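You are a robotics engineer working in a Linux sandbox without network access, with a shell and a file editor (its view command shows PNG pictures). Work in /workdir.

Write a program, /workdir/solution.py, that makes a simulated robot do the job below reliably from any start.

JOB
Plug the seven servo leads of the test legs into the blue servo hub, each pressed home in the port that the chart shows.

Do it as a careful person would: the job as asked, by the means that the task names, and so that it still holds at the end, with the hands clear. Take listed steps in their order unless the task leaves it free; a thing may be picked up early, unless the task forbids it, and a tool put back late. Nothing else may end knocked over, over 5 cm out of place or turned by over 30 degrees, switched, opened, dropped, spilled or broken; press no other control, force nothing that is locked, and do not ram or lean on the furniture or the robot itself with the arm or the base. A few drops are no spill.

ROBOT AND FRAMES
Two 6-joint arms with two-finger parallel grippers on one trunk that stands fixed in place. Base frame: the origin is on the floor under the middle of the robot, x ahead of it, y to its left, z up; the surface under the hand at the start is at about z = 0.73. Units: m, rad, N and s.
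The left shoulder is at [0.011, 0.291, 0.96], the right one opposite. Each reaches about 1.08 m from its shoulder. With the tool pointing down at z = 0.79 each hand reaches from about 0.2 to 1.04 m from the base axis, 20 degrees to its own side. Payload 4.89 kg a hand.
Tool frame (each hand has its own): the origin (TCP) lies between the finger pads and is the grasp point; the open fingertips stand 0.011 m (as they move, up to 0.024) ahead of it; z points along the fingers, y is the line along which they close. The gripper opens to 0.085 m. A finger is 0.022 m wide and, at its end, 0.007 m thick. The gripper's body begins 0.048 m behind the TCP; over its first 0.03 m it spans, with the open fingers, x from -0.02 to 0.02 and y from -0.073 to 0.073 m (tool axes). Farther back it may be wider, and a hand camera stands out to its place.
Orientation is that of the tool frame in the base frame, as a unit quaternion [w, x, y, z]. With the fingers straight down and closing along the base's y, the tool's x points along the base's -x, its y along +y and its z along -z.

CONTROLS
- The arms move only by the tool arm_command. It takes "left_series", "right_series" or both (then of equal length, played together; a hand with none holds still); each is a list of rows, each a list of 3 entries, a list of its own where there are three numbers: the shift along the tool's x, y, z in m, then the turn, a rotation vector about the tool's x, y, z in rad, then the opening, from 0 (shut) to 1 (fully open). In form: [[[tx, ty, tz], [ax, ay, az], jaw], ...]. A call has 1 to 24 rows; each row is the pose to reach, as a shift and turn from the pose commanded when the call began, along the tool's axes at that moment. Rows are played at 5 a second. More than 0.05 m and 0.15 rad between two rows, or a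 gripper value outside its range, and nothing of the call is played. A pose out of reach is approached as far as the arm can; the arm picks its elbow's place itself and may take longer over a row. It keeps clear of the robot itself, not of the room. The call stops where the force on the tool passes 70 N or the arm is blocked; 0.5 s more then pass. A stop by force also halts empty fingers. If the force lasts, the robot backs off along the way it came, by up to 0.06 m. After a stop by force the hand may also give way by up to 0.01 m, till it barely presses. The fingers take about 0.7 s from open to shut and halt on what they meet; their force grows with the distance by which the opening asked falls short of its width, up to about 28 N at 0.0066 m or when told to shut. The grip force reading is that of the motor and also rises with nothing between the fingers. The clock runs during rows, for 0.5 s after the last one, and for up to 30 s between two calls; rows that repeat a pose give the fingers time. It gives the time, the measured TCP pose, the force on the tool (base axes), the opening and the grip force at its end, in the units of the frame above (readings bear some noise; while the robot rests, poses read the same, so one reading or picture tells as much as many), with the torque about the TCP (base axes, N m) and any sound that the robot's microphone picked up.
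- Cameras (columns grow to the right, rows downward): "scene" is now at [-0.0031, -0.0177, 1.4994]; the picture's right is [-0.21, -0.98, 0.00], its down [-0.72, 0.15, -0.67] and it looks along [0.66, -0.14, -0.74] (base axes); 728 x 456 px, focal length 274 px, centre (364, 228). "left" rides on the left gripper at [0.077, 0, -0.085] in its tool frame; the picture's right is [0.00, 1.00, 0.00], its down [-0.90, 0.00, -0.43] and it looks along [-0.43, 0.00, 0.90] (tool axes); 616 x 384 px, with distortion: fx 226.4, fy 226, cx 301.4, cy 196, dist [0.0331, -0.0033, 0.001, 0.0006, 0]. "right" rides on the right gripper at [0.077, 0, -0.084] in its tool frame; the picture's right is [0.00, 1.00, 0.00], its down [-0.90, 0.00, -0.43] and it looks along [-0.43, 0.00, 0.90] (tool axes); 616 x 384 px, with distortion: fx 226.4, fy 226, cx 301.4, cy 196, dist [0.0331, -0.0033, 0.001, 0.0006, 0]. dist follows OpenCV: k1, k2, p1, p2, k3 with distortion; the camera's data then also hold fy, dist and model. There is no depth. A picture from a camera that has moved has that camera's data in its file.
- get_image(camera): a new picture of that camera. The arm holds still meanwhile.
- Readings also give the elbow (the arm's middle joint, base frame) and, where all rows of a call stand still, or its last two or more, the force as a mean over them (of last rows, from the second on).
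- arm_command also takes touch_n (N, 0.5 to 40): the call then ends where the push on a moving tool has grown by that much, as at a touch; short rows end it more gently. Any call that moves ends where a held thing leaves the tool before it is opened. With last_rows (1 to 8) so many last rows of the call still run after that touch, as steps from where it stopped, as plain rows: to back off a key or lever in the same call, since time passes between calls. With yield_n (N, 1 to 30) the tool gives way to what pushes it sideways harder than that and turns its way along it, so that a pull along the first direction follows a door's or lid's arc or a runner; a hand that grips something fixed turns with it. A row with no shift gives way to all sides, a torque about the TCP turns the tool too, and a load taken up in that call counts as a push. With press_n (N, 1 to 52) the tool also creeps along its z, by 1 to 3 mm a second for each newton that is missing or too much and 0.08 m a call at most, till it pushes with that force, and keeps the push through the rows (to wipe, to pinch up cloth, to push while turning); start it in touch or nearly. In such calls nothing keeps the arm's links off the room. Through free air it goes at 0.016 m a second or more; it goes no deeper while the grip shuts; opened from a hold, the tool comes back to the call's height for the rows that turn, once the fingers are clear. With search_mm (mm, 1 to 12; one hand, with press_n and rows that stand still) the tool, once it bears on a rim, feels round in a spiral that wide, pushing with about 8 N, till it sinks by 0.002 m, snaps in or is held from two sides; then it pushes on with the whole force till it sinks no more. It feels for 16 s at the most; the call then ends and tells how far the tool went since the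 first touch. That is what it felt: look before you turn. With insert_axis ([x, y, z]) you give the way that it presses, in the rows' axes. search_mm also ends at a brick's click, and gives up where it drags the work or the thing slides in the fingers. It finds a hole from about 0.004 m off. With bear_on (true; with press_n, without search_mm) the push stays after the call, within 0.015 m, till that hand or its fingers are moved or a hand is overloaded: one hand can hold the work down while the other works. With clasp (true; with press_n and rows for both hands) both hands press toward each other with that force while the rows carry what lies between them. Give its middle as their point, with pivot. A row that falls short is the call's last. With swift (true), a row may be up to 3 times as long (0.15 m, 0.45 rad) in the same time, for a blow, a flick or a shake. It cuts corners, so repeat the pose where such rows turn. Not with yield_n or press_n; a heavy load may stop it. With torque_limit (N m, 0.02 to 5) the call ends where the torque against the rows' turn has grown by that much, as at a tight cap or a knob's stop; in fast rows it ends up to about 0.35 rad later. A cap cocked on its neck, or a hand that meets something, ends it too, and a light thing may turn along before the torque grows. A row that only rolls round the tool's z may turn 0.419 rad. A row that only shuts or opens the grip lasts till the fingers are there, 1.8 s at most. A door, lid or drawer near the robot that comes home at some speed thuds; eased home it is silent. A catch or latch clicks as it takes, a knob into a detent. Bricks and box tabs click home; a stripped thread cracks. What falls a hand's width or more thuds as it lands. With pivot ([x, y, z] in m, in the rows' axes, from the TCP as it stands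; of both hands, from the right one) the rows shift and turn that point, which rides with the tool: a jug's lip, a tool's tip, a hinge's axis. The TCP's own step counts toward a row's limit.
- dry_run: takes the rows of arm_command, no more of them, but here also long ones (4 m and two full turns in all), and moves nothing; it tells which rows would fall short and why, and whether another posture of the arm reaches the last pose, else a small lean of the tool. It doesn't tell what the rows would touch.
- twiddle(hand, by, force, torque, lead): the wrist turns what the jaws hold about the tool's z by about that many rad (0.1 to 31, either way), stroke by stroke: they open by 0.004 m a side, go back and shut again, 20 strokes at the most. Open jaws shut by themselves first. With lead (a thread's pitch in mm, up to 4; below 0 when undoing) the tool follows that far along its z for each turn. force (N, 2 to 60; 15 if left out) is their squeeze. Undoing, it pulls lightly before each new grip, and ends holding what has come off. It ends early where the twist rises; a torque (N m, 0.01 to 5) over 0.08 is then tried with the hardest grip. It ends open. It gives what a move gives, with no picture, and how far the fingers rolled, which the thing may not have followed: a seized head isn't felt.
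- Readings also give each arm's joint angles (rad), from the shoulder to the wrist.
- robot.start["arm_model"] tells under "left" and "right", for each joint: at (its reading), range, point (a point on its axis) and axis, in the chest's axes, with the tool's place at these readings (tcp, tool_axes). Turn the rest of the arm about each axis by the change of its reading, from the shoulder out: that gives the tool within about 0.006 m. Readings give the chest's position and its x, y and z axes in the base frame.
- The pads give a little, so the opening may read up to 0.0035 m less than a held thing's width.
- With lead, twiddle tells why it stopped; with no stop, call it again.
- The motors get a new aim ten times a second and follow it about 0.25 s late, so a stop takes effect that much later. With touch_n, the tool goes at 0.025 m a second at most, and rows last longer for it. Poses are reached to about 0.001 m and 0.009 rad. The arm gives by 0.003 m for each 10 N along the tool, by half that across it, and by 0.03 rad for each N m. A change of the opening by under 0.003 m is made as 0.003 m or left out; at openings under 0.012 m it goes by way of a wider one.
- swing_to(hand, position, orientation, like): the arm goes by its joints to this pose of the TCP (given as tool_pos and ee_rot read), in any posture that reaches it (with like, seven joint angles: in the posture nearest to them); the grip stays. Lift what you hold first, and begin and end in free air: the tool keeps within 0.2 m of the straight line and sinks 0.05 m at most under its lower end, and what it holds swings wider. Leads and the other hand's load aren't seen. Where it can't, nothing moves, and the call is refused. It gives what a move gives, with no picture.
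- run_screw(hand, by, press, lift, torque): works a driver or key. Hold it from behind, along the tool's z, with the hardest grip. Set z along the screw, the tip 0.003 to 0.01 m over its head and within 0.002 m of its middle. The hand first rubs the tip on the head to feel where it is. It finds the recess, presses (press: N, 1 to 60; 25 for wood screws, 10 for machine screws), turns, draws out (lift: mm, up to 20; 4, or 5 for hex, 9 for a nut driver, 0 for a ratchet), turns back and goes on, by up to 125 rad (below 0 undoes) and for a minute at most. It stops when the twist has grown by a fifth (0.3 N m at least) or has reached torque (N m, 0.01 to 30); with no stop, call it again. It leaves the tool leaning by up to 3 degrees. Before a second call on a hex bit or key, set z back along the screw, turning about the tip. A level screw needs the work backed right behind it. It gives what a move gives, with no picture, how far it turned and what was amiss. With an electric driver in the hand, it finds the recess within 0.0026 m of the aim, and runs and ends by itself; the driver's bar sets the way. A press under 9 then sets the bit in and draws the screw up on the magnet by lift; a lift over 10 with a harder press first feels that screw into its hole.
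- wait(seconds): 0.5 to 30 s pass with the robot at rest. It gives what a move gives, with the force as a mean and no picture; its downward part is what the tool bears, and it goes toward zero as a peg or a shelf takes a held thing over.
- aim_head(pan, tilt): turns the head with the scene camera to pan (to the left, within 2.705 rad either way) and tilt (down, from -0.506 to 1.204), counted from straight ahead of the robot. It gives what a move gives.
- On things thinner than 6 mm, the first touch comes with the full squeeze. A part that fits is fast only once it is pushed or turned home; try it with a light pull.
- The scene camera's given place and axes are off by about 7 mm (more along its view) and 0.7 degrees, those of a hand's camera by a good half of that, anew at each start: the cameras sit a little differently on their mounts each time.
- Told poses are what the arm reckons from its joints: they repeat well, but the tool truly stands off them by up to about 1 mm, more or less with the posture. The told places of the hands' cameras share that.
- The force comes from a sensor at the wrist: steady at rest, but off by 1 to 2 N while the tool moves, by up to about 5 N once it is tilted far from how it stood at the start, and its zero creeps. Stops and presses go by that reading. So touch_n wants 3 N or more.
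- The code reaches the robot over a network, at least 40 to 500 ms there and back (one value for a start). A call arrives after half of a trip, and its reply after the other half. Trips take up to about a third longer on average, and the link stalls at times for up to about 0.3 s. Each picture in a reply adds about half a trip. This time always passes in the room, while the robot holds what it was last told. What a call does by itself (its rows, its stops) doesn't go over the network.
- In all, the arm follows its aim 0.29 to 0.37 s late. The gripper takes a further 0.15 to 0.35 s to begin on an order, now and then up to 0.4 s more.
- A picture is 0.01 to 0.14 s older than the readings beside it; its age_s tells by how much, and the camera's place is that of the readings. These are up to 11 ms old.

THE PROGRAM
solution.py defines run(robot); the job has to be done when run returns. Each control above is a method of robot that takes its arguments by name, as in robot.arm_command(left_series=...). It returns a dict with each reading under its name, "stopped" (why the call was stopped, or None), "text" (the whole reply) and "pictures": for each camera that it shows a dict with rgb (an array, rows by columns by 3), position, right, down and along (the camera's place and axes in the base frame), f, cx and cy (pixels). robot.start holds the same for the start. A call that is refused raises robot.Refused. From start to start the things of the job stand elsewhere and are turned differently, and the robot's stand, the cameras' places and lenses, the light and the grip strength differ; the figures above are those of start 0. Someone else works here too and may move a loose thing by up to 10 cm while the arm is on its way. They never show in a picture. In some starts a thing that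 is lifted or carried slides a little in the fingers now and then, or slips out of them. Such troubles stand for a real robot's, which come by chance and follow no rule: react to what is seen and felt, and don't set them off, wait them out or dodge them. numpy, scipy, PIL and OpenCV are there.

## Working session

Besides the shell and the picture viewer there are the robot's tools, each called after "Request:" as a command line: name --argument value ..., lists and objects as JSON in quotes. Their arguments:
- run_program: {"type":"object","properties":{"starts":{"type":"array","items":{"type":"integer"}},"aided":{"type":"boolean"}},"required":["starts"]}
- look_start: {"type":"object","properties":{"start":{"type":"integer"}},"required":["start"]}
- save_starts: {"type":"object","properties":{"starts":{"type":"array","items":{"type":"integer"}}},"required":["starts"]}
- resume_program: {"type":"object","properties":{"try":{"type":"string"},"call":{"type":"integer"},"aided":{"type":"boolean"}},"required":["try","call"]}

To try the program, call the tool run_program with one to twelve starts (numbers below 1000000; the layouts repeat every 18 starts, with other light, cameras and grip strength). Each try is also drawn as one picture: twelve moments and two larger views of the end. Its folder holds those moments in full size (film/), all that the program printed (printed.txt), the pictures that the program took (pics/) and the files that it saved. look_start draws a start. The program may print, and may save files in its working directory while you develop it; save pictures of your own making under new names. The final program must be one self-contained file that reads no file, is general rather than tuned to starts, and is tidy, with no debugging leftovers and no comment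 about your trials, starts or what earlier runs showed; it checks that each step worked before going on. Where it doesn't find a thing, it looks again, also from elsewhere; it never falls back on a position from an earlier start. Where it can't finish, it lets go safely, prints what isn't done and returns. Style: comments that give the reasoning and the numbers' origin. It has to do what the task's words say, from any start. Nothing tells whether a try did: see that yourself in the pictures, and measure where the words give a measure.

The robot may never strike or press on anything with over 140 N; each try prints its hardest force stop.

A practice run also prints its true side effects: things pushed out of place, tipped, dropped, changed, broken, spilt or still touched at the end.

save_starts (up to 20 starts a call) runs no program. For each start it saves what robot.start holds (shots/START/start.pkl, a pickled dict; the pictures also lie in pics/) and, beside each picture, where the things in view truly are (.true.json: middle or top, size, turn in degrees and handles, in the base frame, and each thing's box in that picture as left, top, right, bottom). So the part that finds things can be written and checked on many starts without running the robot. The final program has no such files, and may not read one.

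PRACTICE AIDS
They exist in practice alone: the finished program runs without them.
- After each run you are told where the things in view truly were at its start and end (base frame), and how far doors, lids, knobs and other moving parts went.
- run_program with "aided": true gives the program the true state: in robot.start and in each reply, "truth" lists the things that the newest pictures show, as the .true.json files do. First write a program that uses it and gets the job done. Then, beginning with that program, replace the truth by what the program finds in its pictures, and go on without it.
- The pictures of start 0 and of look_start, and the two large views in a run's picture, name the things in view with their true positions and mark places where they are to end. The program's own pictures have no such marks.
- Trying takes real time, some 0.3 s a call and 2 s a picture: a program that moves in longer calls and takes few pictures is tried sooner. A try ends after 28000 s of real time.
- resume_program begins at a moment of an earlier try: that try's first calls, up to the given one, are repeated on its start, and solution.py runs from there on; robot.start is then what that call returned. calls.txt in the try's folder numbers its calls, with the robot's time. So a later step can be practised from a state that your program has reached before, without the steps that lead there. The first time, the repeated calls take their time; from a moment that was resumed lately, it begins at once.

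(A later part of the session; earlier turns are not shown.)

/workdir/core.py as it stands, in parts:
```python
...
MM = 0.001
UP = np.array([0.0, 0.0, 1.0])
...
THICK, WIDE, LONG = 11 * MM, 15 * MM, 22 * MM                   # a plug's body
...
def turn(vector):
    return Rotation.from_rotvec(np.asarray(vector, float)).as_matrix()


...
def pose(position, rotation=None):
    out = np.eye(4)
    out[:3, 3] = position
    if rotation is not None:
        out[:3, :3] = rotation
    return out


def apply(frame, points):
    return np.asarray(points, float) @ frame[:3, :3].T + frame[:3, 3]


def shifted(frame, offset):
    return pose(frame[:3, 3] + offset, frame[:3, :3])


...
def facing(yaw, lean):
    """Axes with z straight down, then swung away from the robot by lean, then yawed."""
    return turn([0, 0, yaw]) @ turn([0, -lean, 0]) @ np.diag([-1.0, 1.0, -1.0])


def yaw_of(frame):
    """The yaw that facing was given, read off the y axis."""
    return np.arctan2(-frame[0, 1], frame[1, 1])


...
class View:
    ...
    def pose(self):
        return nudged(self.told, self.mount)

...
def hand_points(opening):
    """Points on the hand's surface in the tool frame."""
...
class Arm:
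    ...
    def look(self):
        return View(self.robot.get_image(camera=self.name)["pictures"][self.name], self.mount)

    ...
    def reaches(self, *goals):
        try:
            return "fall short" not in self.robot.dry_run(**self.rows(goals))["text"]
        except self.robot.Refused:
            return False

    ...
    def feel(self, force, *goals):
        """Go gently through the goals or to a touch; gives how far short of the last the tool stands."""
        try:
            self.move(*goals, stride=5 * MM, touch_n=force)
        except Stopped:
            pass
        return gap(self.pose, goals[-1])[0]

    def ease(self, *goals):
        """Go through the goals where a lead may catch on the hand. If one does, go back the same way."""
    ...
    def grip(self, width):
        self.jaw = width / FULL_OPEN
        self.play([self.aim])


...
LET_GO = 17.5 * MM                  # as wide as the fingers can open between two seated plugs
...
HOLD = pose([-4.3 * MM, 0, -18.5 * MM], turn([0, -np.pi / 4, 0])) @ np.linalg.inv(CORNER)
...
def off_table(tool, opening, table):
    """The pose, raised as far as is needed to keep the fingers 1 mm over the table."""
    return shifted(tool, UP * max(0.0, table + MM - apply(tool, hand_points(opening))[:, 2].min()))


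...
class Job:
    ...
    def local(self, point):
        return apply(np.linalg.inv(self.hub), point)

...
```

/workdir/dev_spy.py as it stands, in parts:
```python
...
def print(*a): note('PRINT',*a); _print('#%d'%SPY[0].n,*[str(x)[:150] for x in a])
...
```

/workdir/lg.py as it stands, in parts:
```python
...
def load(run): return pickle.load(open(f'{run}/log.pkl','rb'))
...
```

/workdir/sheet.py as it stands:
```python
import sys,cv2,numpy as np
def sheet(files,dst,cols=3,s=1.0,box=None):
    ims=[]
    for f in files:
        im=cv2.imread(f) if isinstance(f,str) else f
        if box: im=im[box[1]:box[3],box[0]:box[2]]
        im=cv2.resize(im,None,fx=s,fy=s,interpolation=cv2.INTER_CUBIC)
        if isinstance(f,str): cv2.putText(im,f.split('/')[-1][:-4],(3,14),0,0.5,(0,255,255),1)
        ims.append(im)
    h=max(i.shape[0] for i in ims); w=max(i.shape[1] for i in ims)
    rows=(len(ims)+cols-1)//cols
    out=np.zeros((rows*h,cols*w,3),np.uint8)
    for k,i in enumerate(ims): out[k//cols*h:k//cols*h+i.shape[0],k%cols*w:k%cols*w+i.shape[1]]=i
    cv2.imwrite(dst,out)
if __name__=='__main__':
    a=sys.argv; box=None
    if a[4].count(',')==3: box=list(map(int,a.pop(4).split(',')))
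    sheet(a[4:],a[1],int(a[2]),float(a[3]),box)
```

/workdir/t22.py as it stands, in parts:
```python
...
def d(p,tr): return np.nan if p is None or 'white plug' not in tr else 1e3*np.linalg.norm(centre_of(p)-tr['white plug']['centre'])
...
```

```bash
cd /workdir && cat lg.py; python3 - <<'E'
import pickle
L=pickle.load(open('runs/026_start47/log.pkl','rb'))
for n,tag,cam,last,g in L:
    if n>245: print(n,tag,cam, end=' | ')
E
```

```text
import sys,pickle,cv2,numpy as np,re
from sheet import sheet
def load(run): return pickle.load(open(f'{run}/log.pkl','rb'))
def show(run,pat,dst='v/a.png',cols=3,s=1.0,box=None,gamma=1.0):
    ims=[]
    for n,tag,c,st,g in load(run):
        if re.search(pat,f'{n} {tag} {c}'):
            im=g['pictures'][c]['rgb'][...,::-1].copy()
            if box: im=im[box[1]:box[3],box[0]:box[2]]
            im=(255*(im/255.)**gamma).astype(np.uint8)
            im=cv2.resize(im,None,fx=s,fy=s,interpolation=cv2.INTER_CUBIC)
            cv2.putText(im,f'{n} {tag} {c}',(3,14),0,0.5,(0,255,255),1); ims.append(im)
    sheet(ims,dst,cols); print(len(ims))
if __name__=='__main__':
    a=sys.argv
    show(a[1],a[2],a[3] if len(a)>3 else 'v/a.png',int(a[4]) if len(a)>4 else 3,float(a[5]) if len(a)>5 else 1,list(map(int,a[6].split(','))) if len(a)>6 else None,float(a[7]) if len(a)>7 else 1)
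246 red regard left | 251 blue locate left | 253 blue locate left | 257 blue pick left | 263 blue regard left | 287 blue regard left | 296 blue pick left | 298 blue pick left | 307 blue locate left | 309 blue locate left | 313 blue pick left | 322 blue locate left | 324 blue locate left | 335 blue pick left | 337 blue pick left | 339 blue pick left | 348 blue locate left | 350 blue locate left | 354 blue pick left | 363 blue locate left | 365 blue locate left | 369 blue pick left | 378 blue locate left | 380 blue locate left | 391 blue pick left | 393 blue pick left | 401 inspect left | 403 inspect left | 406 blue locate left | 408 blue locate left | 412 blue pick left | 421 blue locate left | 423 blue locate left | 427 blue pick left | 436 blue locate left | 438 blue locate left | 449 blue pick left | 451 blue pick left | 460 blue locate left | 462 blue locate left | 466 blue pick left | 475 blue locate left | 477 blue locate left | 481 blue pick left | 490 blue locate left | 492 blue locate left | 503 blue pick left | 505 blue pick left | 511 blue regard left | 522 blue regard left | 526 inspect left | 528 inspect left | 530 end scene | 
```

```bash
cd /workdir && python3 lg.py runs/026_start47 '^(257|263|287|296|298|307|309|313|335|339|354|505) ' v/a.png 4 1.4 150,120,470,384 0.7; awk '{n=substr($1,2)+0; if(n>=260 && n<=293) print}' runs/026_start47/detail.txt | cut -c1-140
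```

```text
12
#260 blue picked c [0.4867 0.1513 0.7367] yaw 91 tilt 90 up 1.00  hold [0.6245 0.     0.2928] left 0.0147
#263   fit regard 0.48
#263 blue regard [ 0.6245 -0.5796  0.979 ] c [0.5438 0.0344 0.8051] yaw 90 tilt 0 up 0.00 
#265   bear [-13.8  -0.1   8.9] [0.  3.1 6.9]
#265 touch 0.8 slide -0.2
#268   bear [-0.7 -0.2  8.7] [-0.8  1.4  7.2]
#269   bear [-0.7 -0.2  8.6] [-1.3 -0.6 13.4]
#270   bear [-0.6 -0.3  8.7] [0.6 0.1 3.3]
#273   bear [1.3 0.5 8.4] [-2.6  0.5  7.2]
#274   bear [1.3 0.5 8.4] [-0.6  1.4 13.1]
#275   bear [1.3 0.2 7.9] [-1.4  2.5 19.1]
#276   bear [1.  0.3 7.2] [-1.1  2.5 19.8]
#277   bear [0.6 0.4 4.3] [-4.   0.5 23.9]
#278   bear [-0.6  0.4  2.4] [-3.5  0.8 24.6]
#279   bear [-1.1  0.4  0.9] [-4.7  1.3 25.2]
#280   bear [-2.5  0.4 -1.3] [-5.1  0.9 23.5]
#281   bear [-2.8  0.2 -1.9] [-5.4  1.5 26.5]
#282   bear [-2.8  0.3 -1.8] [-4.6 -1.1 30.5]
#283   bear [-2.8  0.3 -1.8] [ 0.2 -0.2  2.2]
#287   fit regard 0.36
#287 blue regard [ 0.6245 -0.495   8.952 ] c [0.5439 0.0343 0.8132] yaw -81 tilt 0 up -0.00 
#289   bear [-13.7  -0.4   6.2] [-0.6  0.1  0.1]
#290   bear [-13.6  -0.4   6.1] [-0.7  1.2  6.5]
#290 touch -2.1 slide -11.0
#290 PRINT blue plug: it does not go in; laying it down for a new grip
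#293 heard None stop stopped in row 3 (left hand): the force on the tool changed by as much as was asked; the commanded pose now lies on the
```

View /workdir/v/a.png

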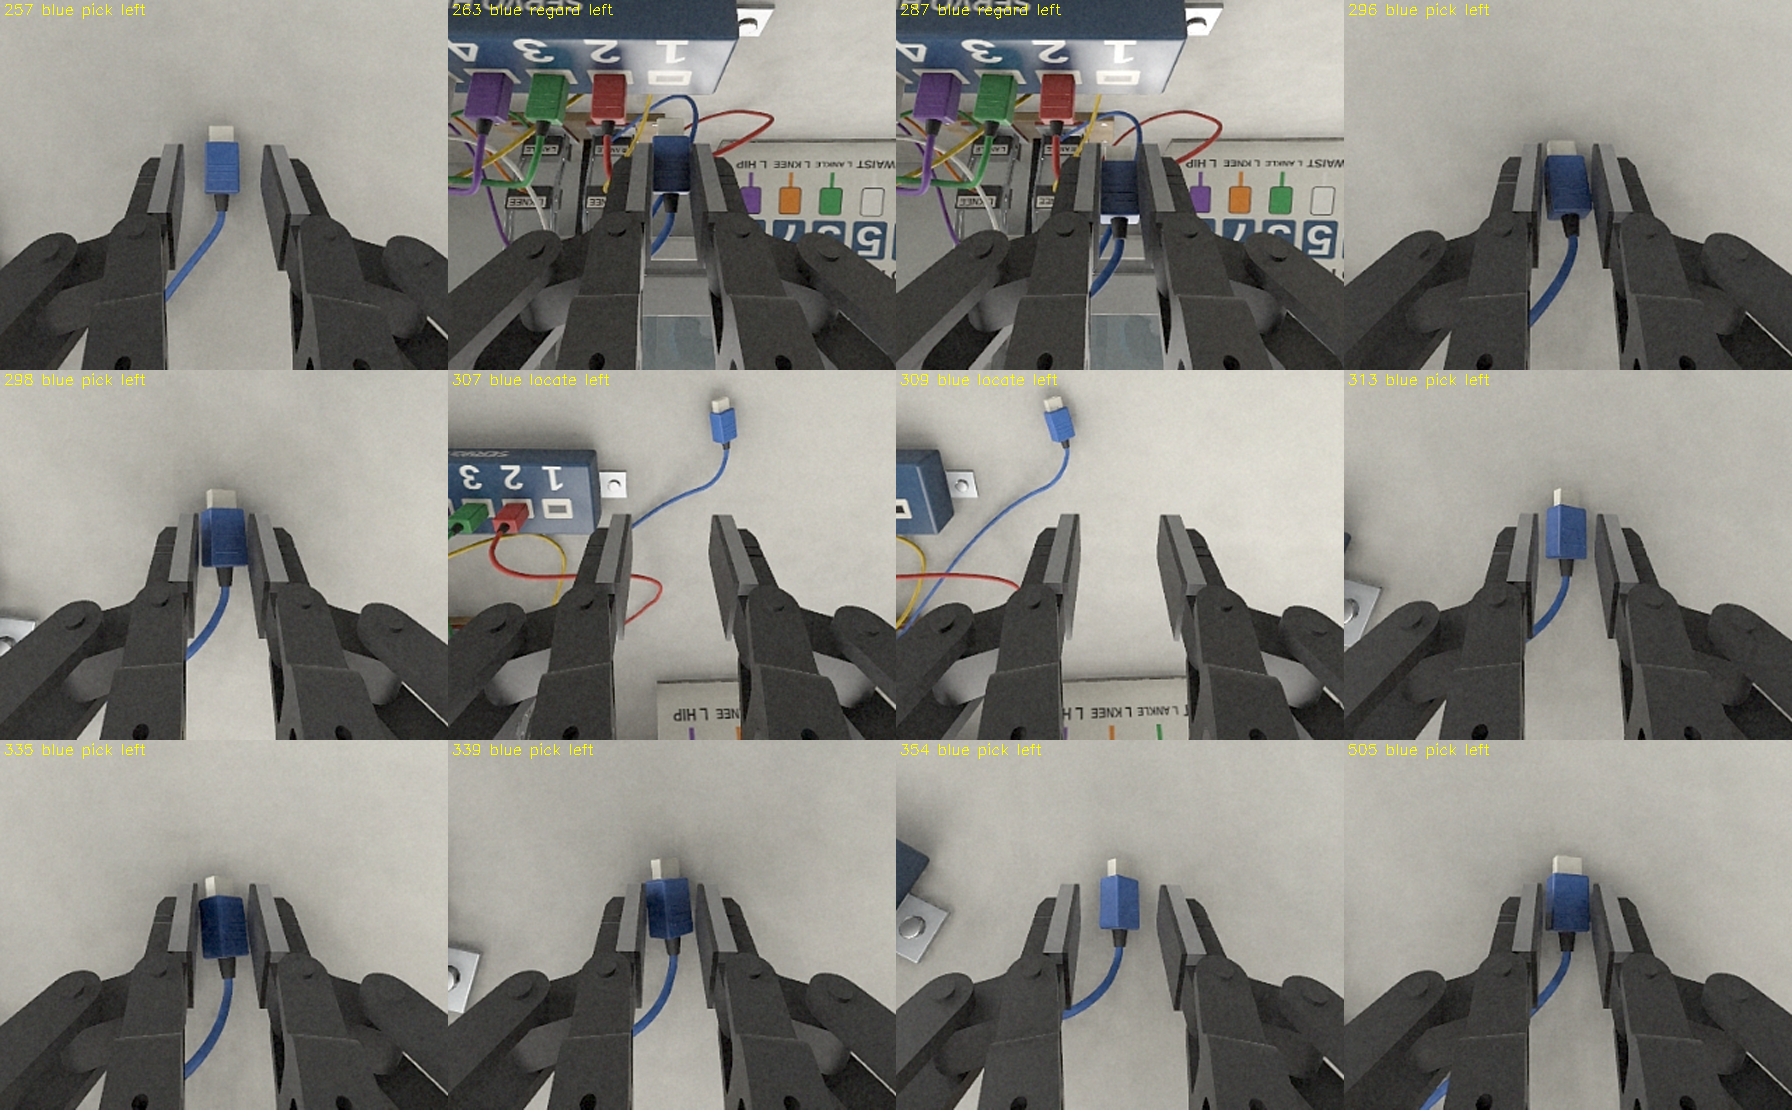

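```bash
cd /workdir && grep -h "let go" runs/026_*/detail.txt | awk '{print $4}' | sort | uniq -c; for s in 19 34 23; do echo == $s; grep -E "PRINT|located" runs/025_start$s/detail.txt | cut -c1-200 | awk 'NR<=44' | grep -A14 -m1 -E "$( [ $s = 19 ] && echo 'green DROP' || ([ $s = 34 ] && echo 'white DROP' || echo 'orange DROP'))"; done
```

```text
      7 0.0175
     20 0.0176
      7 0.0177
     13 0.0179
     15 0.018
     23 0.0181
== 19
#136 PRINT green DROP at [-40. -84.  83.]
#136 PRINT green plug: dropped
#144 green located c [ 0.5021 -0.083   0.744 ] yaw 41 tilt 54 up -0.81 truth [0.502, -0.083, 0.743] yaw 42.0 tilt 52
#149 PRINT green plug: the fingers shut to 0.0 mm
#157 green located c [ 0.5053 -0.0854  0.7378] yaw 29 tilt 77 up 0.97 truth [0.505, -0.085, 0.741] yaw 35.0 tilt 71
#157 PRINT green plug: the fingers cannot get at it
#163 green located c [ 0.5052 -0.0855  0.7381] yaw 29 tilt 75 up 0.97 truth [0.505, -0.085, 0.741] yaw 35.0 tilt 71
#163 PRINT green plug: the fingers cannot get at it
#169 green located c [ 0.5051 -0.0855  0.7383] yaw 28 tilt 74 up 0.96 truth [0.505, -0.085, 0.741] yaw 35.0 tilt 71
#169 PRINT green plug: the fingers cannot get at it
#175 green located c [ 0.5053 -0.0854  0.7378] yaw 29 tilt 77 up 0.97 truth [0.505, -0.085, 0.741] yaw 35.0 tilt 71
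#175 PRINT green plug: the fingers cannot get at it
#181 purple located c [ 0.5116 -0.2886  0.7356] yaw 99 tilt 90 up 1.00 truth [0.511, -0.288, 0.735] yaw 97.0 tilt 90
#191 PRINT purple DROP at [ -19. -276.   45.]
#191 PRINT purple plug: dropped
== 34
#73 PRINT white DROP at [31. 45. 70.]
#73 PRINT white plug: dropped
#82 white located c [0.6486 0.0586 0.736 ] yaw 13 tilt 90 up 1.00 truth [0.649, 0.059, 0.735] yaw 12.0 tilt 90
#82 PRINT white plug: the fingers cannot get at it
#88 white located c [0.6485 0.0587 0.736 ] yaw 13 tilt 90 up 1.00 truth [0.649, 0.059, 0.735] yaw 12.0 tilt 90
#88 PRINT white plug: the fingers cannot get at it
#94 white located c [0.6487 0.0586 0.736 ] yaw 12 tilt 90 up 1.00 truth [0.649, 0.059, 0.735] yaw 12.0 tilt 90
#94 PRINT white plug: the fingers cannot get at it
#100 white located c [0.6486 0.0585 0.736 ] yaw 13 tilt 90 up 1.00 truth [0.649, 0.059, 0.735] yaw 12.0 tilt 90
#100 PRINT white plug: the fingers cannot get at it
#106 white located c [0.6486 0.0585 0.736 ] yaw 13 tilt 90 up 1.00 truth [0.649, 0.059, 0.735] yaw 12.0 tilt 90
#106 PRINT white plug: the fingers cannot get at it
#113 green located c [ 0.5748 -0.1826  0.7353] yaw 92 tilt 90 up 1.00 truth [0.575, -0.183, 0.735] yaw 90.0 tilt 90
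#123 PRINT green DROP at [ -26. -158.   70.]
#123 PRINT green plug: dropped
== 23
#184 PRINT orange DROP at [ -40. -128.   84.]
#184 PRINT orange plug: dropped
#192 orange located c [ 0.5479 -0.1583  0.7368] yaw 16 tilt 85 up 1.00 truth [0.547, -0.158, 0.739] yaw 19.0 tilt 88
#199 PRINT orange plug: the fingers shut to 18.3 mm
#207 orange located c [ 0.5482 -0.1586  0.736 ] yaw 18 tilt 90 up 1.00 truth [0.547, -0.158, 0.739] yaw 18.0 tilt 89
#214 PRINT orange laid out from c [ 0.5482 -0.1586  0.736 ] yaw 18 tilt 90 up 1.00 to c [ 0.5413 -0.2563  0.7362] yaw 19 tilt 90 right
#221 orange located c [ 0.5418 -0.2507  0.7372] yaw 45 tilt 83 up 0.99 truth [0.541, -0.25, 0.739] yaw 46.0 tilt 90
#228 PRINT orange plug: the fingers shut to 18.3 mm
#236 orange located c [ 0.542  -0.2513  0.736 ] yaw 46 tilt 90 up 1.00 truth [0.541, -0.25, 0.739] yaw 46.0 tilt 90
#243 PRINT orange plug: the fingers shut to 18.3 mm
#251 orange located c [ 0.5423 -0.2511  0.736 ] yaw 47 tilt 90 up 1.00 truth [0.541, -0.25, 0.739] yaw 46.0 tilt 90
#258 PRINT orange laid out from c [ 0.5423 -0.2511  0.736 ] yaw 47 tilt 90 up 1.00 to c [ 0.5379 -0.2388  0.7362] yaw 94 tilt 90 right
#262 PRINT orange plug: it is no longer where it was
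#269 yellow located c [0.6111 0.2393 0.7362] yaw 91 tilt 90 up 1.00 truth [0.611, 0.239, 0.735] yaw 91.0 tilt 90
#279 PRINT yellow DROP at [-41. 127.  84.]
```

```bash
cd /workdir && cat t24.py; cat x3.py; head -c 600 x3m.py
```

```text
# plan test: for all layouts, what does take() do for each plug
import pickle,glob,json,time
from core import *
np.set_printoptions(precision=3,suppress=True,linewidth=200)
class R: pass
for run in sorted(glob.glob('runs/016_start*')):
    M=pickle.load(open(f'{run}/meta.pkl','rb'))
    r=R(); r.start=pickle.load(open('shots/0/start.pkl','rb'))
    J=Job(r); J.legs,J.furniture,J.ports,J.seen,J.rests=M['state']; J.hub=J.left.hub=M['left'][0]; J.right.hub=M['right'][0]
    for c in ('white','green'):
        if c in J.seen:
            p=J.seen[c]; t=time.time(); P=J.resting_places(c,J.left.table); t=time.time()-t
            g=next(J.loose_grips(c,p,J.left.table))
            print(run,c,J.local(centre_of(p)),round(np.degrees(yaw_of(p))),J.ready_grip(c,p),len(P),'%.1fs'%t,[(1e3*(centre_of(q)-centre_of(p))[:2],round(np.degrees(yaw_of(q)))) for q in P[:3]],np.degrees(yaw_of(g[0])),g[0][2,2:],g[1])

import pickle
np.set_printoptions(precision=1,suppress=True,linewidth=200)
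def run(robot):
    M=pickle.loads(META)
    J=Job(robot); arm=J.right; arm.jaw=0
    J.legs,J.furniture,J.ports,J.seen,J.rests=M['state']; J.hub=J.left.hub=M['left'][0]; J.right.hub=M['right'][0]
    port=arm.port(4); hold=HOLD; plug=arm.pose@np.linalg.inv(HOLD)
    J.left.jaw=1
    J.left.move(pose(apply(J.hub,[-0.1,0.4,0.24]),facing(-0.6,0.3)),pose(apply(J.hub,[0.09,0.19,0.16]),facing(-1.57,1.15)))
    idle=arm.force
    P=arm.steps([e@hold for e in J.ascent(plug,port[:3,:3])+[over(port,0.02,0.047)]],25*MM)
    robot.get_image(camera='left')
    last=0
    for k in (4,6,9,12,15,18):
        try: arm.play(P[last:k])
        except Stopped as w: print(w); robot.get_image(camera='left');  break
        last=k
        g=robot.get_image(camera='left')
        p=arm.pose@np.linalg.inv(hold)
        print(k,1e3*J.local(p[:3,3]),arm.force-idle)
        if np.linalg.norm(arm.force-idle)>25: break

META=b'\x80\x04\x95!\x0c\x00\x00\x00\x00\x00\x00}\x94(\x8c\x05right\x94\x8c\x16numpy._core.multiarray\x94\x8c\x0c_reconstruct\x94\x93\x94\x8c\x05numpy\x94\x8c\x07ndarray\x94\x93\x94K\x00\x85\x94C\x01b\x94\x87\x94R\x94(K\x01K\x04K\x04\x86\x94h\x05\x8c\x05dtype\x94\x93\x94\x8c\x02f8\x94\x89\x88\x87\x94R\x94(K\x03\x8c\x01<\x94NNNJ\xff\xff\xff\xffJ\xff\xff\xff\xffK\x00t\x94b\x89C\x80\xfe\xce\xa4\xda\xff\xff\xef?>\xd5$\x14\xa9r8\xbf\x00\x00\x00\x00\x00\x00\x00\x00W\x1cko\xb0\xc9\xe1?>\xd5$\x14\xa9r8?\xfe\xce\xa4\xda\xff\xff\xef?\x00\x00\x00\x00\x00\x00\x00\x00\xe5E,t\x1dJ\xc3\xbf\x00\x00\x00\x00\x
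```

```bash
cd /workdir && python3 - <<'E'
import lg,cv2,numpy as np
from sheet import sheet
ims=[]
for run,ns in (('025_start19',(142,144,155,157)),('025_start34',(80,82)),('025_start23',(190,192,196,221,225,262))):
    for n,tag,c,st,g in lg.load('runs/'+run):
        if n in ns:
            im=g['pictures'][c]['rgb'][...,::-1].copy()[:300,100:520]
            im=(255*(im/255.)**0.8).astype(np.uint8)
            im=cv2.resize(im,None,fx=1.1,fy=1.1,interpolation=cv2.INTER_CUBIC)
            cv2.putText(im,f'{run} {n} {tag} {c}',(3,14),0,0.5,(0,255,255),1); ims.append(im)
sheet(ims,'v/a.png',4)
E
```

```text
(no output)
```

View /workdir/v/a.png

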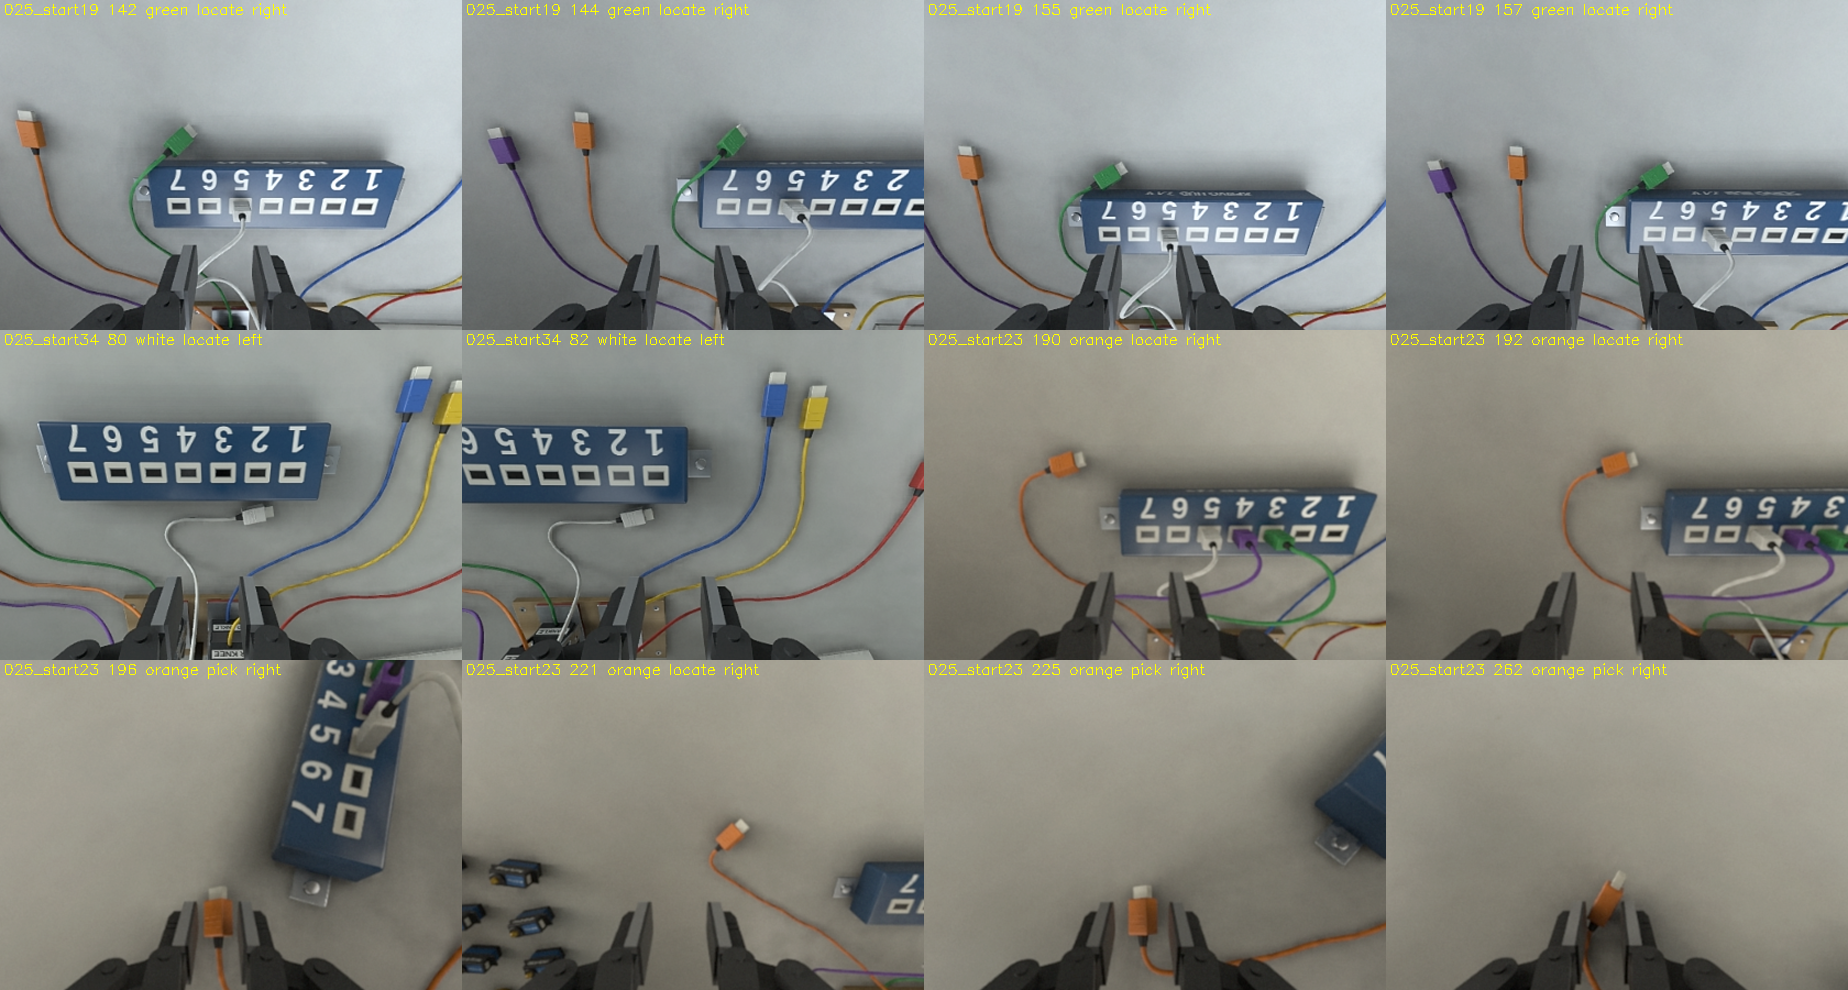

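```bash
cd /workdir && cat > t34.py <<'E'
import lg,cv2,numpy as np,glob,re,pickle
from sheet import sheet
ims=[];cases=[]
for run in sorted(glob.glob('runs/02[3-6]_start*')):
    try: D=open(run+'/detail.txt').read()
    except: continue
    ev=[(int(m[1]),m[2],float(m[3])) for m in re.finditer(r'#(\d+) PRINT (\w+) plug: the fingers shut to ([\d.]+)',D) if float(m[3])>5]
    if not ev: continue
    L=lg.load(run)
    for n0,c,w in ev:
        prev=[l for l in L if n0-5<=l[0]<=n0 and 'pick' in l[1]]
        if not prev: continue
        n,tag,cam,st,g=prev[-1]
        cases.append((run,n,c,w,cam))
        im=g['pictures'][cam]['rgb'][...,::-1].copy()[150:270,250:360]
        im=(255*(im/255.)**0.7).astype(np.uint8)
        im=cv2.resize(im,None,fx=2,fy=2,interpolation=cv2.INTER_CUBIC)
        cv2.putText(im,f'{run[-2:]} {n} {c[:3]} {w}',(3,14),0,0.5,(0,255,255),1); ims.append(im)
sheet(ims,'v/a.png',8); print(len(ims)); pickle.dump(cases,open('v/rolled.pkl','wb'))
E
python3 t34.py
```

```text
45
```

View /workdir/v/a.png

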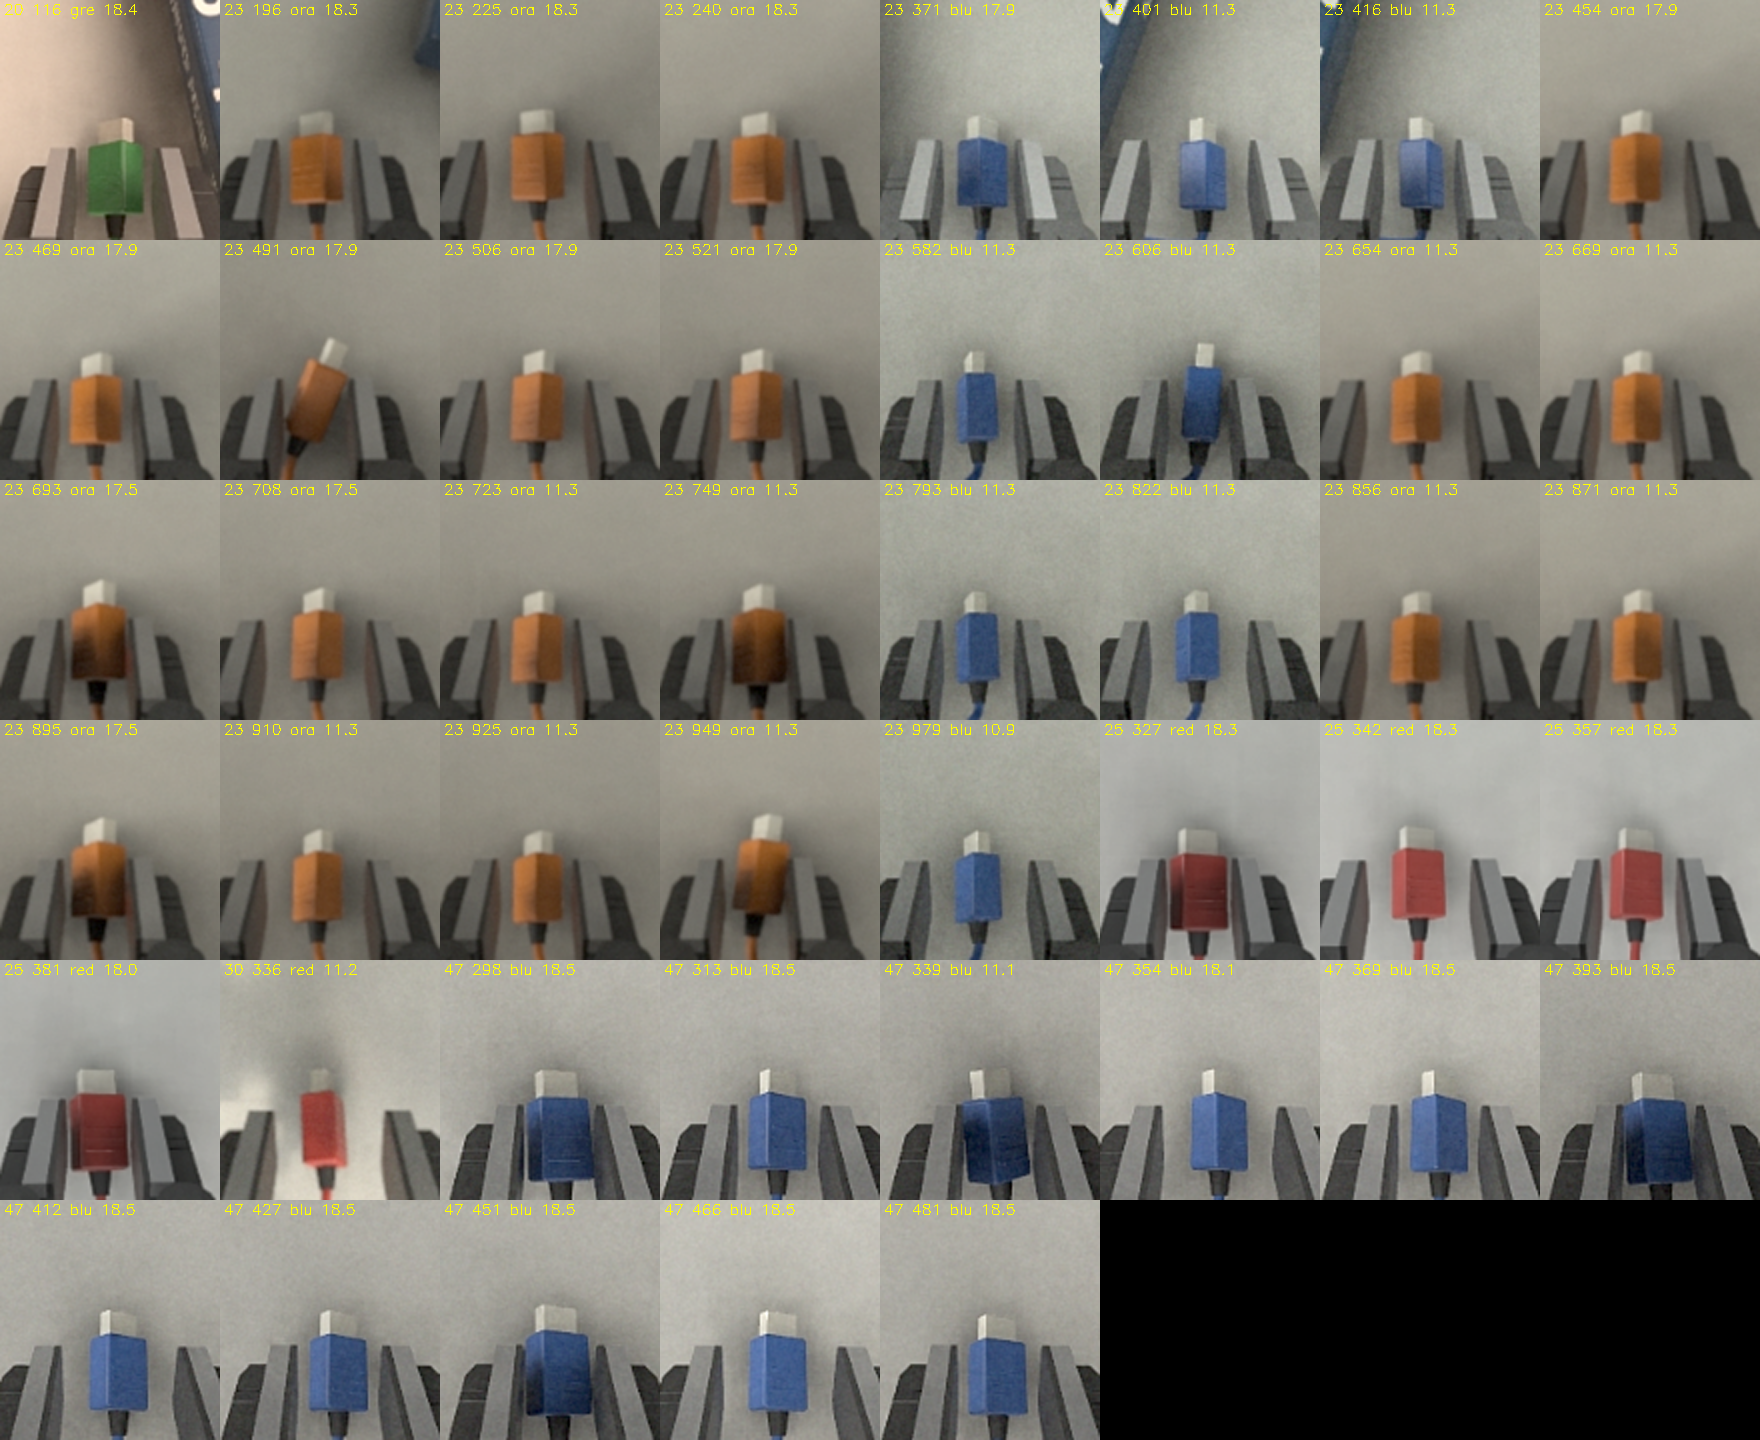

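```bash
cd /workdir && cat > mkx.py <<'E'
# python3 mkx.py RUN script.py : solution.py = core + meta + helpers + script
import sys,pickle
M=open(f'runs/{sys.argv[1]}/meta.pkl','rb').read()
H='''
import pickle
np.set_printoptions(precision=1,suppress=True,linewidth=200)
def setup(robot):
    M=pickle.loads(META); J=Job(robot)
    J.legs,J.furniture,J.ports,J.seen,J.rests=M['state']; J.hub=J.left.hub=M['left'][0]; J.right.hub=M['right'][0]
    J.left.mount[:]=M['left'][1]; J.right.mount[:]=M['right'][1]
    return J
def rolled(p,deg): return p@pose([0,0,0],turn([0,0,np.radians(deg)]))
META=%r
'''%M
open('solution.py','w').write(open('core.py').read()+H+open(sys.argv[2]).read())
E
cat > x4.py <<'E'
def run(robot):
    J=setup(robot); arm=J.left; arm.jaw=0
    plug=arm.pose@np.linalg.inv(HOLD)
    for deg in (15,25,32):
        arm.grip(23*MM); arm.look()
        tool=off_table(rolled(plug,deg)@HOLD,23*MM,arm.table-MM)
        print(deg,'short',1e3*arm.feel(6,shifted(tool,UP*2*MM),tool)); arm.look()
        arm.grip(0); print('opening',1e3*arm.opening); arm.look()
        if abs(arm.opening-WIDE)<2*MM:
            print(1e3*arm.feel(6,shifted(plug@HOLD,UP*5*MM))); arm.look()
            arm.grip(LET_GO); print('cage',1e3*arm.opening); arm.look()
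            print(1e3*arm.feel(6,plug@HOLD)); arm.grip(0); print('final',1e3*arm.opening); arm.look()
        else:
            arm.grip(23*MM); arm.feel(6,shifted(plug@HOLD,UP*3*MM))
E
python3 mkx.py 026_start47 x4.py; sed -n 310,320p runs/026_start47/calls.txt | cut -c1-150; cat sh.py
```

```text
310 539.9 s dry_run
311 543.4 s arm_command
312 545.8 s arm_command
313 545.8 s get_image
314 547.2 s arm_command
315 548.7 s arm_command
316 550.0 s arm_command
317 551.0 s arm_command
318 552.3 s arm_command
319 561.7 s arm_command
320 561.7 s dry_run
import glob,cv2,sys
from sheet import sheet
d=sorted(glob.glob('/workdir/runs/*'))[-1]
fs=sorted(glob.glob(d+'/pics/*'+sys.argv[1]+'.png'))[-int(sys.argv[2]):]
b=list(map(int,sys.argv[3].split(','))); s=float(sys.argv[4])
ims=[]
for f in fs:
    im=cv2.imread(f)[b[1]:b[3],b[0]:b[2]]; im=cv2.resize(im,None,fx=s,fy=s,interpolation=cv2.INTER_CUBIC)
    if len(sys.argv)>6: im=cv2.rotate(im,cv2.ROTATE_180)
    cv2.putText(im,f[-14:],(3,14),0,0.5,(0,255,255),1); ims.append(im)
sheet(ims,'/workdir/v/a.png',int(sys.argv[5]))
```

Request:
resume_program --try "026_start47" --call 316

```text
start 47: the program ran to its end; ended at 585 s after 39 calls; force stops 0; side effects: wr right ankle plug is still touched; picture: runs/027_start47/film.png
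truly, at the start (base frame, m): red lead middle [0.686, 0.121, 0.758]; red plug middle [0.557, 0.225, 0.735], turned 86.0 degrees; yellow lead middle [0.621, 0.106, 0.749]; yellow plug middle [0.499, 0.219, 0.735], turned 92.0 degrees; blue lead middle [0.612, 0.068, 0.738]; blue plug middle [0.485, 0.152, 0.735], turned 91.0 degrees; white lead middle [0.668, -0.085, 0.781]; white plug middle [0.631, -0.048, 0.735], turned -3.0 degrees; green lead middle [0.625, -0.157, 0.735]; green plug middle [0.497, -0.188, 0.735], turned 94.0 degrees; orange lead middle [0.674, -0.195, 0.747]; orange plug middle [0.565, -0.252, 0.735], turned 90.0 degrees; purple lead middle [0.679, -0.233, 0.759]; purple plug middle [0.552, -0.37, 0.735], turned 93.0 degrees; port chart middle [0.846, 0.291, 0.815], turned -86.0 degrees; mini servo middle [0.642, -0.51, 0.749], turned -82.0 degrees
truly, at the end (base frame, m): red lead middle [0.655, 0.05, 0.78]; red plug middle [0.556, 0.006, 0.771], turned 90.0 degrees; yellow lead middle [0.613, -0.029, 0.775]; yellow plug middle [0.556, -0.106, 0.77], turned 90.0 degrees; blue lead middle [0.614, 0.069, 0.739]; blue plug middle [0.498, 0.152, 0.738], turned 106.0 degrees; white lead middle [0.629, -0.078, 0.812]; white plug middle [0.556, -0.077, 0.771], turned 89.0 degrees; green lead middle [0.618, -0.087, 0.776]; green plug middle [0.556, -0.023, 0.771], turned 90.0 degrees; orange lead middle [0.64, -0.157, 0.77]; orange plug middle [0.556, -0.135, 0.771], turned 91.0 degrees; purple lead middle [0.64, -0.127, 0.784]; purple plug middle [0.556, -0.05, 0.77], turned 90.0 degrees; mini servo middle [0.526, -0.51, 0.749], turned -99.0 degrees; mini servo middle [0.584, -0.51, 0.749], turned -78.0 degrees
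15 short 0.41834123233645343
opening 15.100000000000001
0.9165151389912124
cage 18.1
0.8602325267042357
final 18.1
25 short 0.29622884219245615
opening 15.5
0.5000000000000504
cage 17.2
0.300000000000078
final 15.100000000000001
32 short 0.22504624246094543
opening 15.100000000000001
0.5099019513593311
cage 18.1
0.8306623862917427
final 18.1
```

```bash
cd /workdir && python3 sh.py left 18 240,140,370,290 2 6
```

```text
(no output)
```

View /workdir/v/a.png

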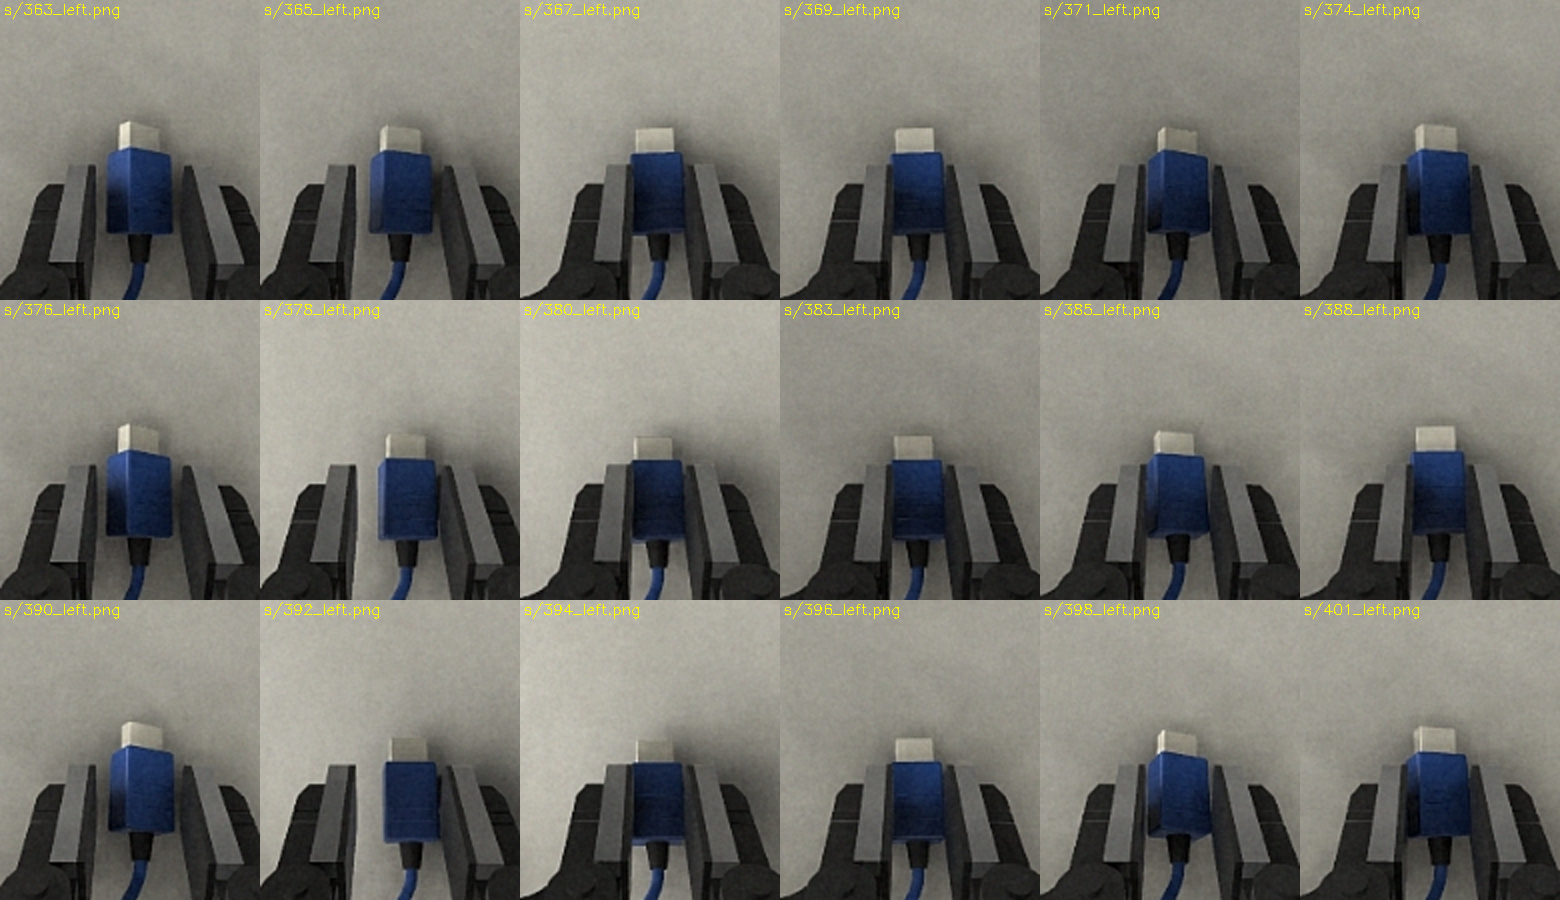

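```bash
cd /workdir && grep -E "^#(39[0-9]|40[0-9]|65[0-9]) " runs/025_start23/detail.txt | cut -c1-170; cat > x5.py <<'E'
def run(robot):
    J=setup(robot); arm=J.right if J.right.opening<0.013 and J.right.pose[2,3]<0.8 else J.left; arm.jaw=0
    plug=arm.pose@np.linalg.inv(HOLD); print(arm.name,1e3*J.local(plug[:3,3]),np.degrees(yaw_of(plug)))
    arm.grip(25*MM); arm.look()
    for deg in (32,):
        tool=off_table(rolled(shifted(plug,UP*5*MM),deg)@HOLD@pose([0,0,0]),25*MM,arm.table-MM)
        tool=shifted(tool,UP*(arm.table-apply(tool,hand_points(25*MM)[:200])[:,2].min()))
        print(deg,'short',1e3*arm.feel(6,shifted(tool,UP*2*MM),tool)); arm.look()
        arm.grip(0); print('opening',1e3*arm.opening); arm.look()
        arm.grip(25*MM); arm.feel(6,shifted(plug@HOLD,UP*3*MM),plug@HOLD); arm.look()
    for spin in (90,-90):
        arm.grip(0); print('opening',1e3*arm.opening)
        up=pose(plug[:3,3]+[0,0,0.05],facing(yaw_of(plug),0))
        sp=rolled(up,-spin)
        if not arm.reaches(up@HOLD,sp@HOLD): print('no reach'); sp=rolled(up,-spin*0.6)
        try:
            arm.ease(shifted(plug,UP*0.03)@HOLD,up@HOLD,sp@HOLD); arm.look()
            arm.ease(up@HOLD,shifted(plug,UP*0.03)@HOLD,shifted(plug,UP*0.008)@HOLD); arm.feel(5,plug@HOLD)
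        except Mishap as w: print(w); break
        arm.grip(25*MM); arm.look()
E
python3 mkx.py 025_start23 x5.py
```

```text
#397 find_lying blue 0.76 c [0.5335 0.0998 0.7362] yaw 196 tilt 90 up 1.00
#397 blue located c [0.5335 0.0998 0.7362] yaw 196 tilt 90 up 1.00 truth [0.532, 0.1, 0.739] yaw -164.0 tilt 90
#401 find_between_fingers blue 0.78 c [0.5329 0.0996 0.7362] yaw 196 tilt 90 up 1.00
#404 PRINT blue plug: the fingers shut to 11.3 mm
#650 find_lying orange 0.74 c [ 0.5306 -0.2325  0.736 ] yaw 52 tilt 90 up 1.00
#650 find_tumbled orange 0.78 c [ 0.5297 -0.2325  0.7398] yaw 51 tilt 85 up 0.89
#650 orange located c [ 0.5306 -0.2325  0.736 ] yaw 52 tilt 90 up 1.00 truth [0.529, -0.232, 0.739] yaw 52.0 tilt 90
#654 find_between_fingers orange 0.79 c [ 0.5292 -0.232   0.736 ] yaw 52 tilt 90 up 1.00
#657 PRINT orange plug: the fingers shut to 11.3 mm
```

Request:
resume_program --try "025_start23" --call 657 --aided true

```text
start 23: the program ran to its end; ended at 1385 s after 29 calls; force stops 0; side effects: none; picture: runs/028_start23/film.png
truly, at the start (base frame, m): red lead middle [0.711, 0.178, 0.759]; red plug middle [0.567, 0.301, 0.735], turned 87.0 degrees; yellow lead middle [0.716, 0.154, 0.747]; yellow plug middle [0.611, 0.239, 0.735], turned 91.0 degrees; blue lead middle [0.665, 0.121, 0.738]; blue plug middle [0.542, 0.211, 0.735], turned 89.0 degrees; white lead middle [0.707, -0.001, 0.779]; white plug middle [0.66, 0.062, 0.735], turned 7.0 degrees; green lead middle [0.659, -0.115, 0.738]; green plug middle [0.531, -0.198, 0.736], turned 94.0 degrees; orange lead middle [0.671, -0.152, 0.748]; orange plug middle [0.54, -0.256, 0.735], turned 93.0 degrees; purple lead middle [0.696, -0.179, 0.759]; purple plug middle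 [0.552, -0.314, 0.735], turned 98.0 degrees; mini servo middle [0.576, -0.46, 0.749], turned -99.0 degrees; mini servo middle [0.634, -0.46, 0.749], turned -78.0 degrees
truly, at the end (base frame, m): red lead middle [0.713, 0.098, 0.782]; red plug middle [0.606, 0.056, 0.77], turned 90.0 degrees; yellow lead middle [0.655, 0.033, 0.778]; yellow plug middle [0.607, -0.056, 0.771], turned 90.0 degrees; blue lead middle [0.658, 0.109, 0.742]; blue plug middle [0.54, 0.191, 0.739], turned -90.0 degrees; white lead middle [0.682, -0.025, 0.812]; white plug middle [0.606, -0.027, 0.771], turned 91.0 degrees; green lead middle [0.675, -0.018, 0.787]; green plug middle [0.607, 0.027, 0.771], turned 90.0 degrees; orange lead middle [0.65, -0.139, 0.749]; orange plug middle [0.528, -0.231, 0.738], turned 47.0 degrees; purple lead middle [0.697, -0.075, 0.785]; purple plug middle [0.606, 0.0, 0.77], turned 90.0 degrees; mini servo middle [0.576, -0.46, 0.749], turned -99.0 degrees; mini servo middle [0.634, -0.46, 0.749], turned -78.0 degrees
right [ -85.4 -225.5  -25.1] -37.60286247479855
32 short 0.3237035998921248
opening 11.299999999999999
opening 11.299999999999999
opening 11.299999999999999
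```

```bash
cd /workdir && python3 sh.py right 8 220,120,390,330 2 4
```

```text
(no output)
```

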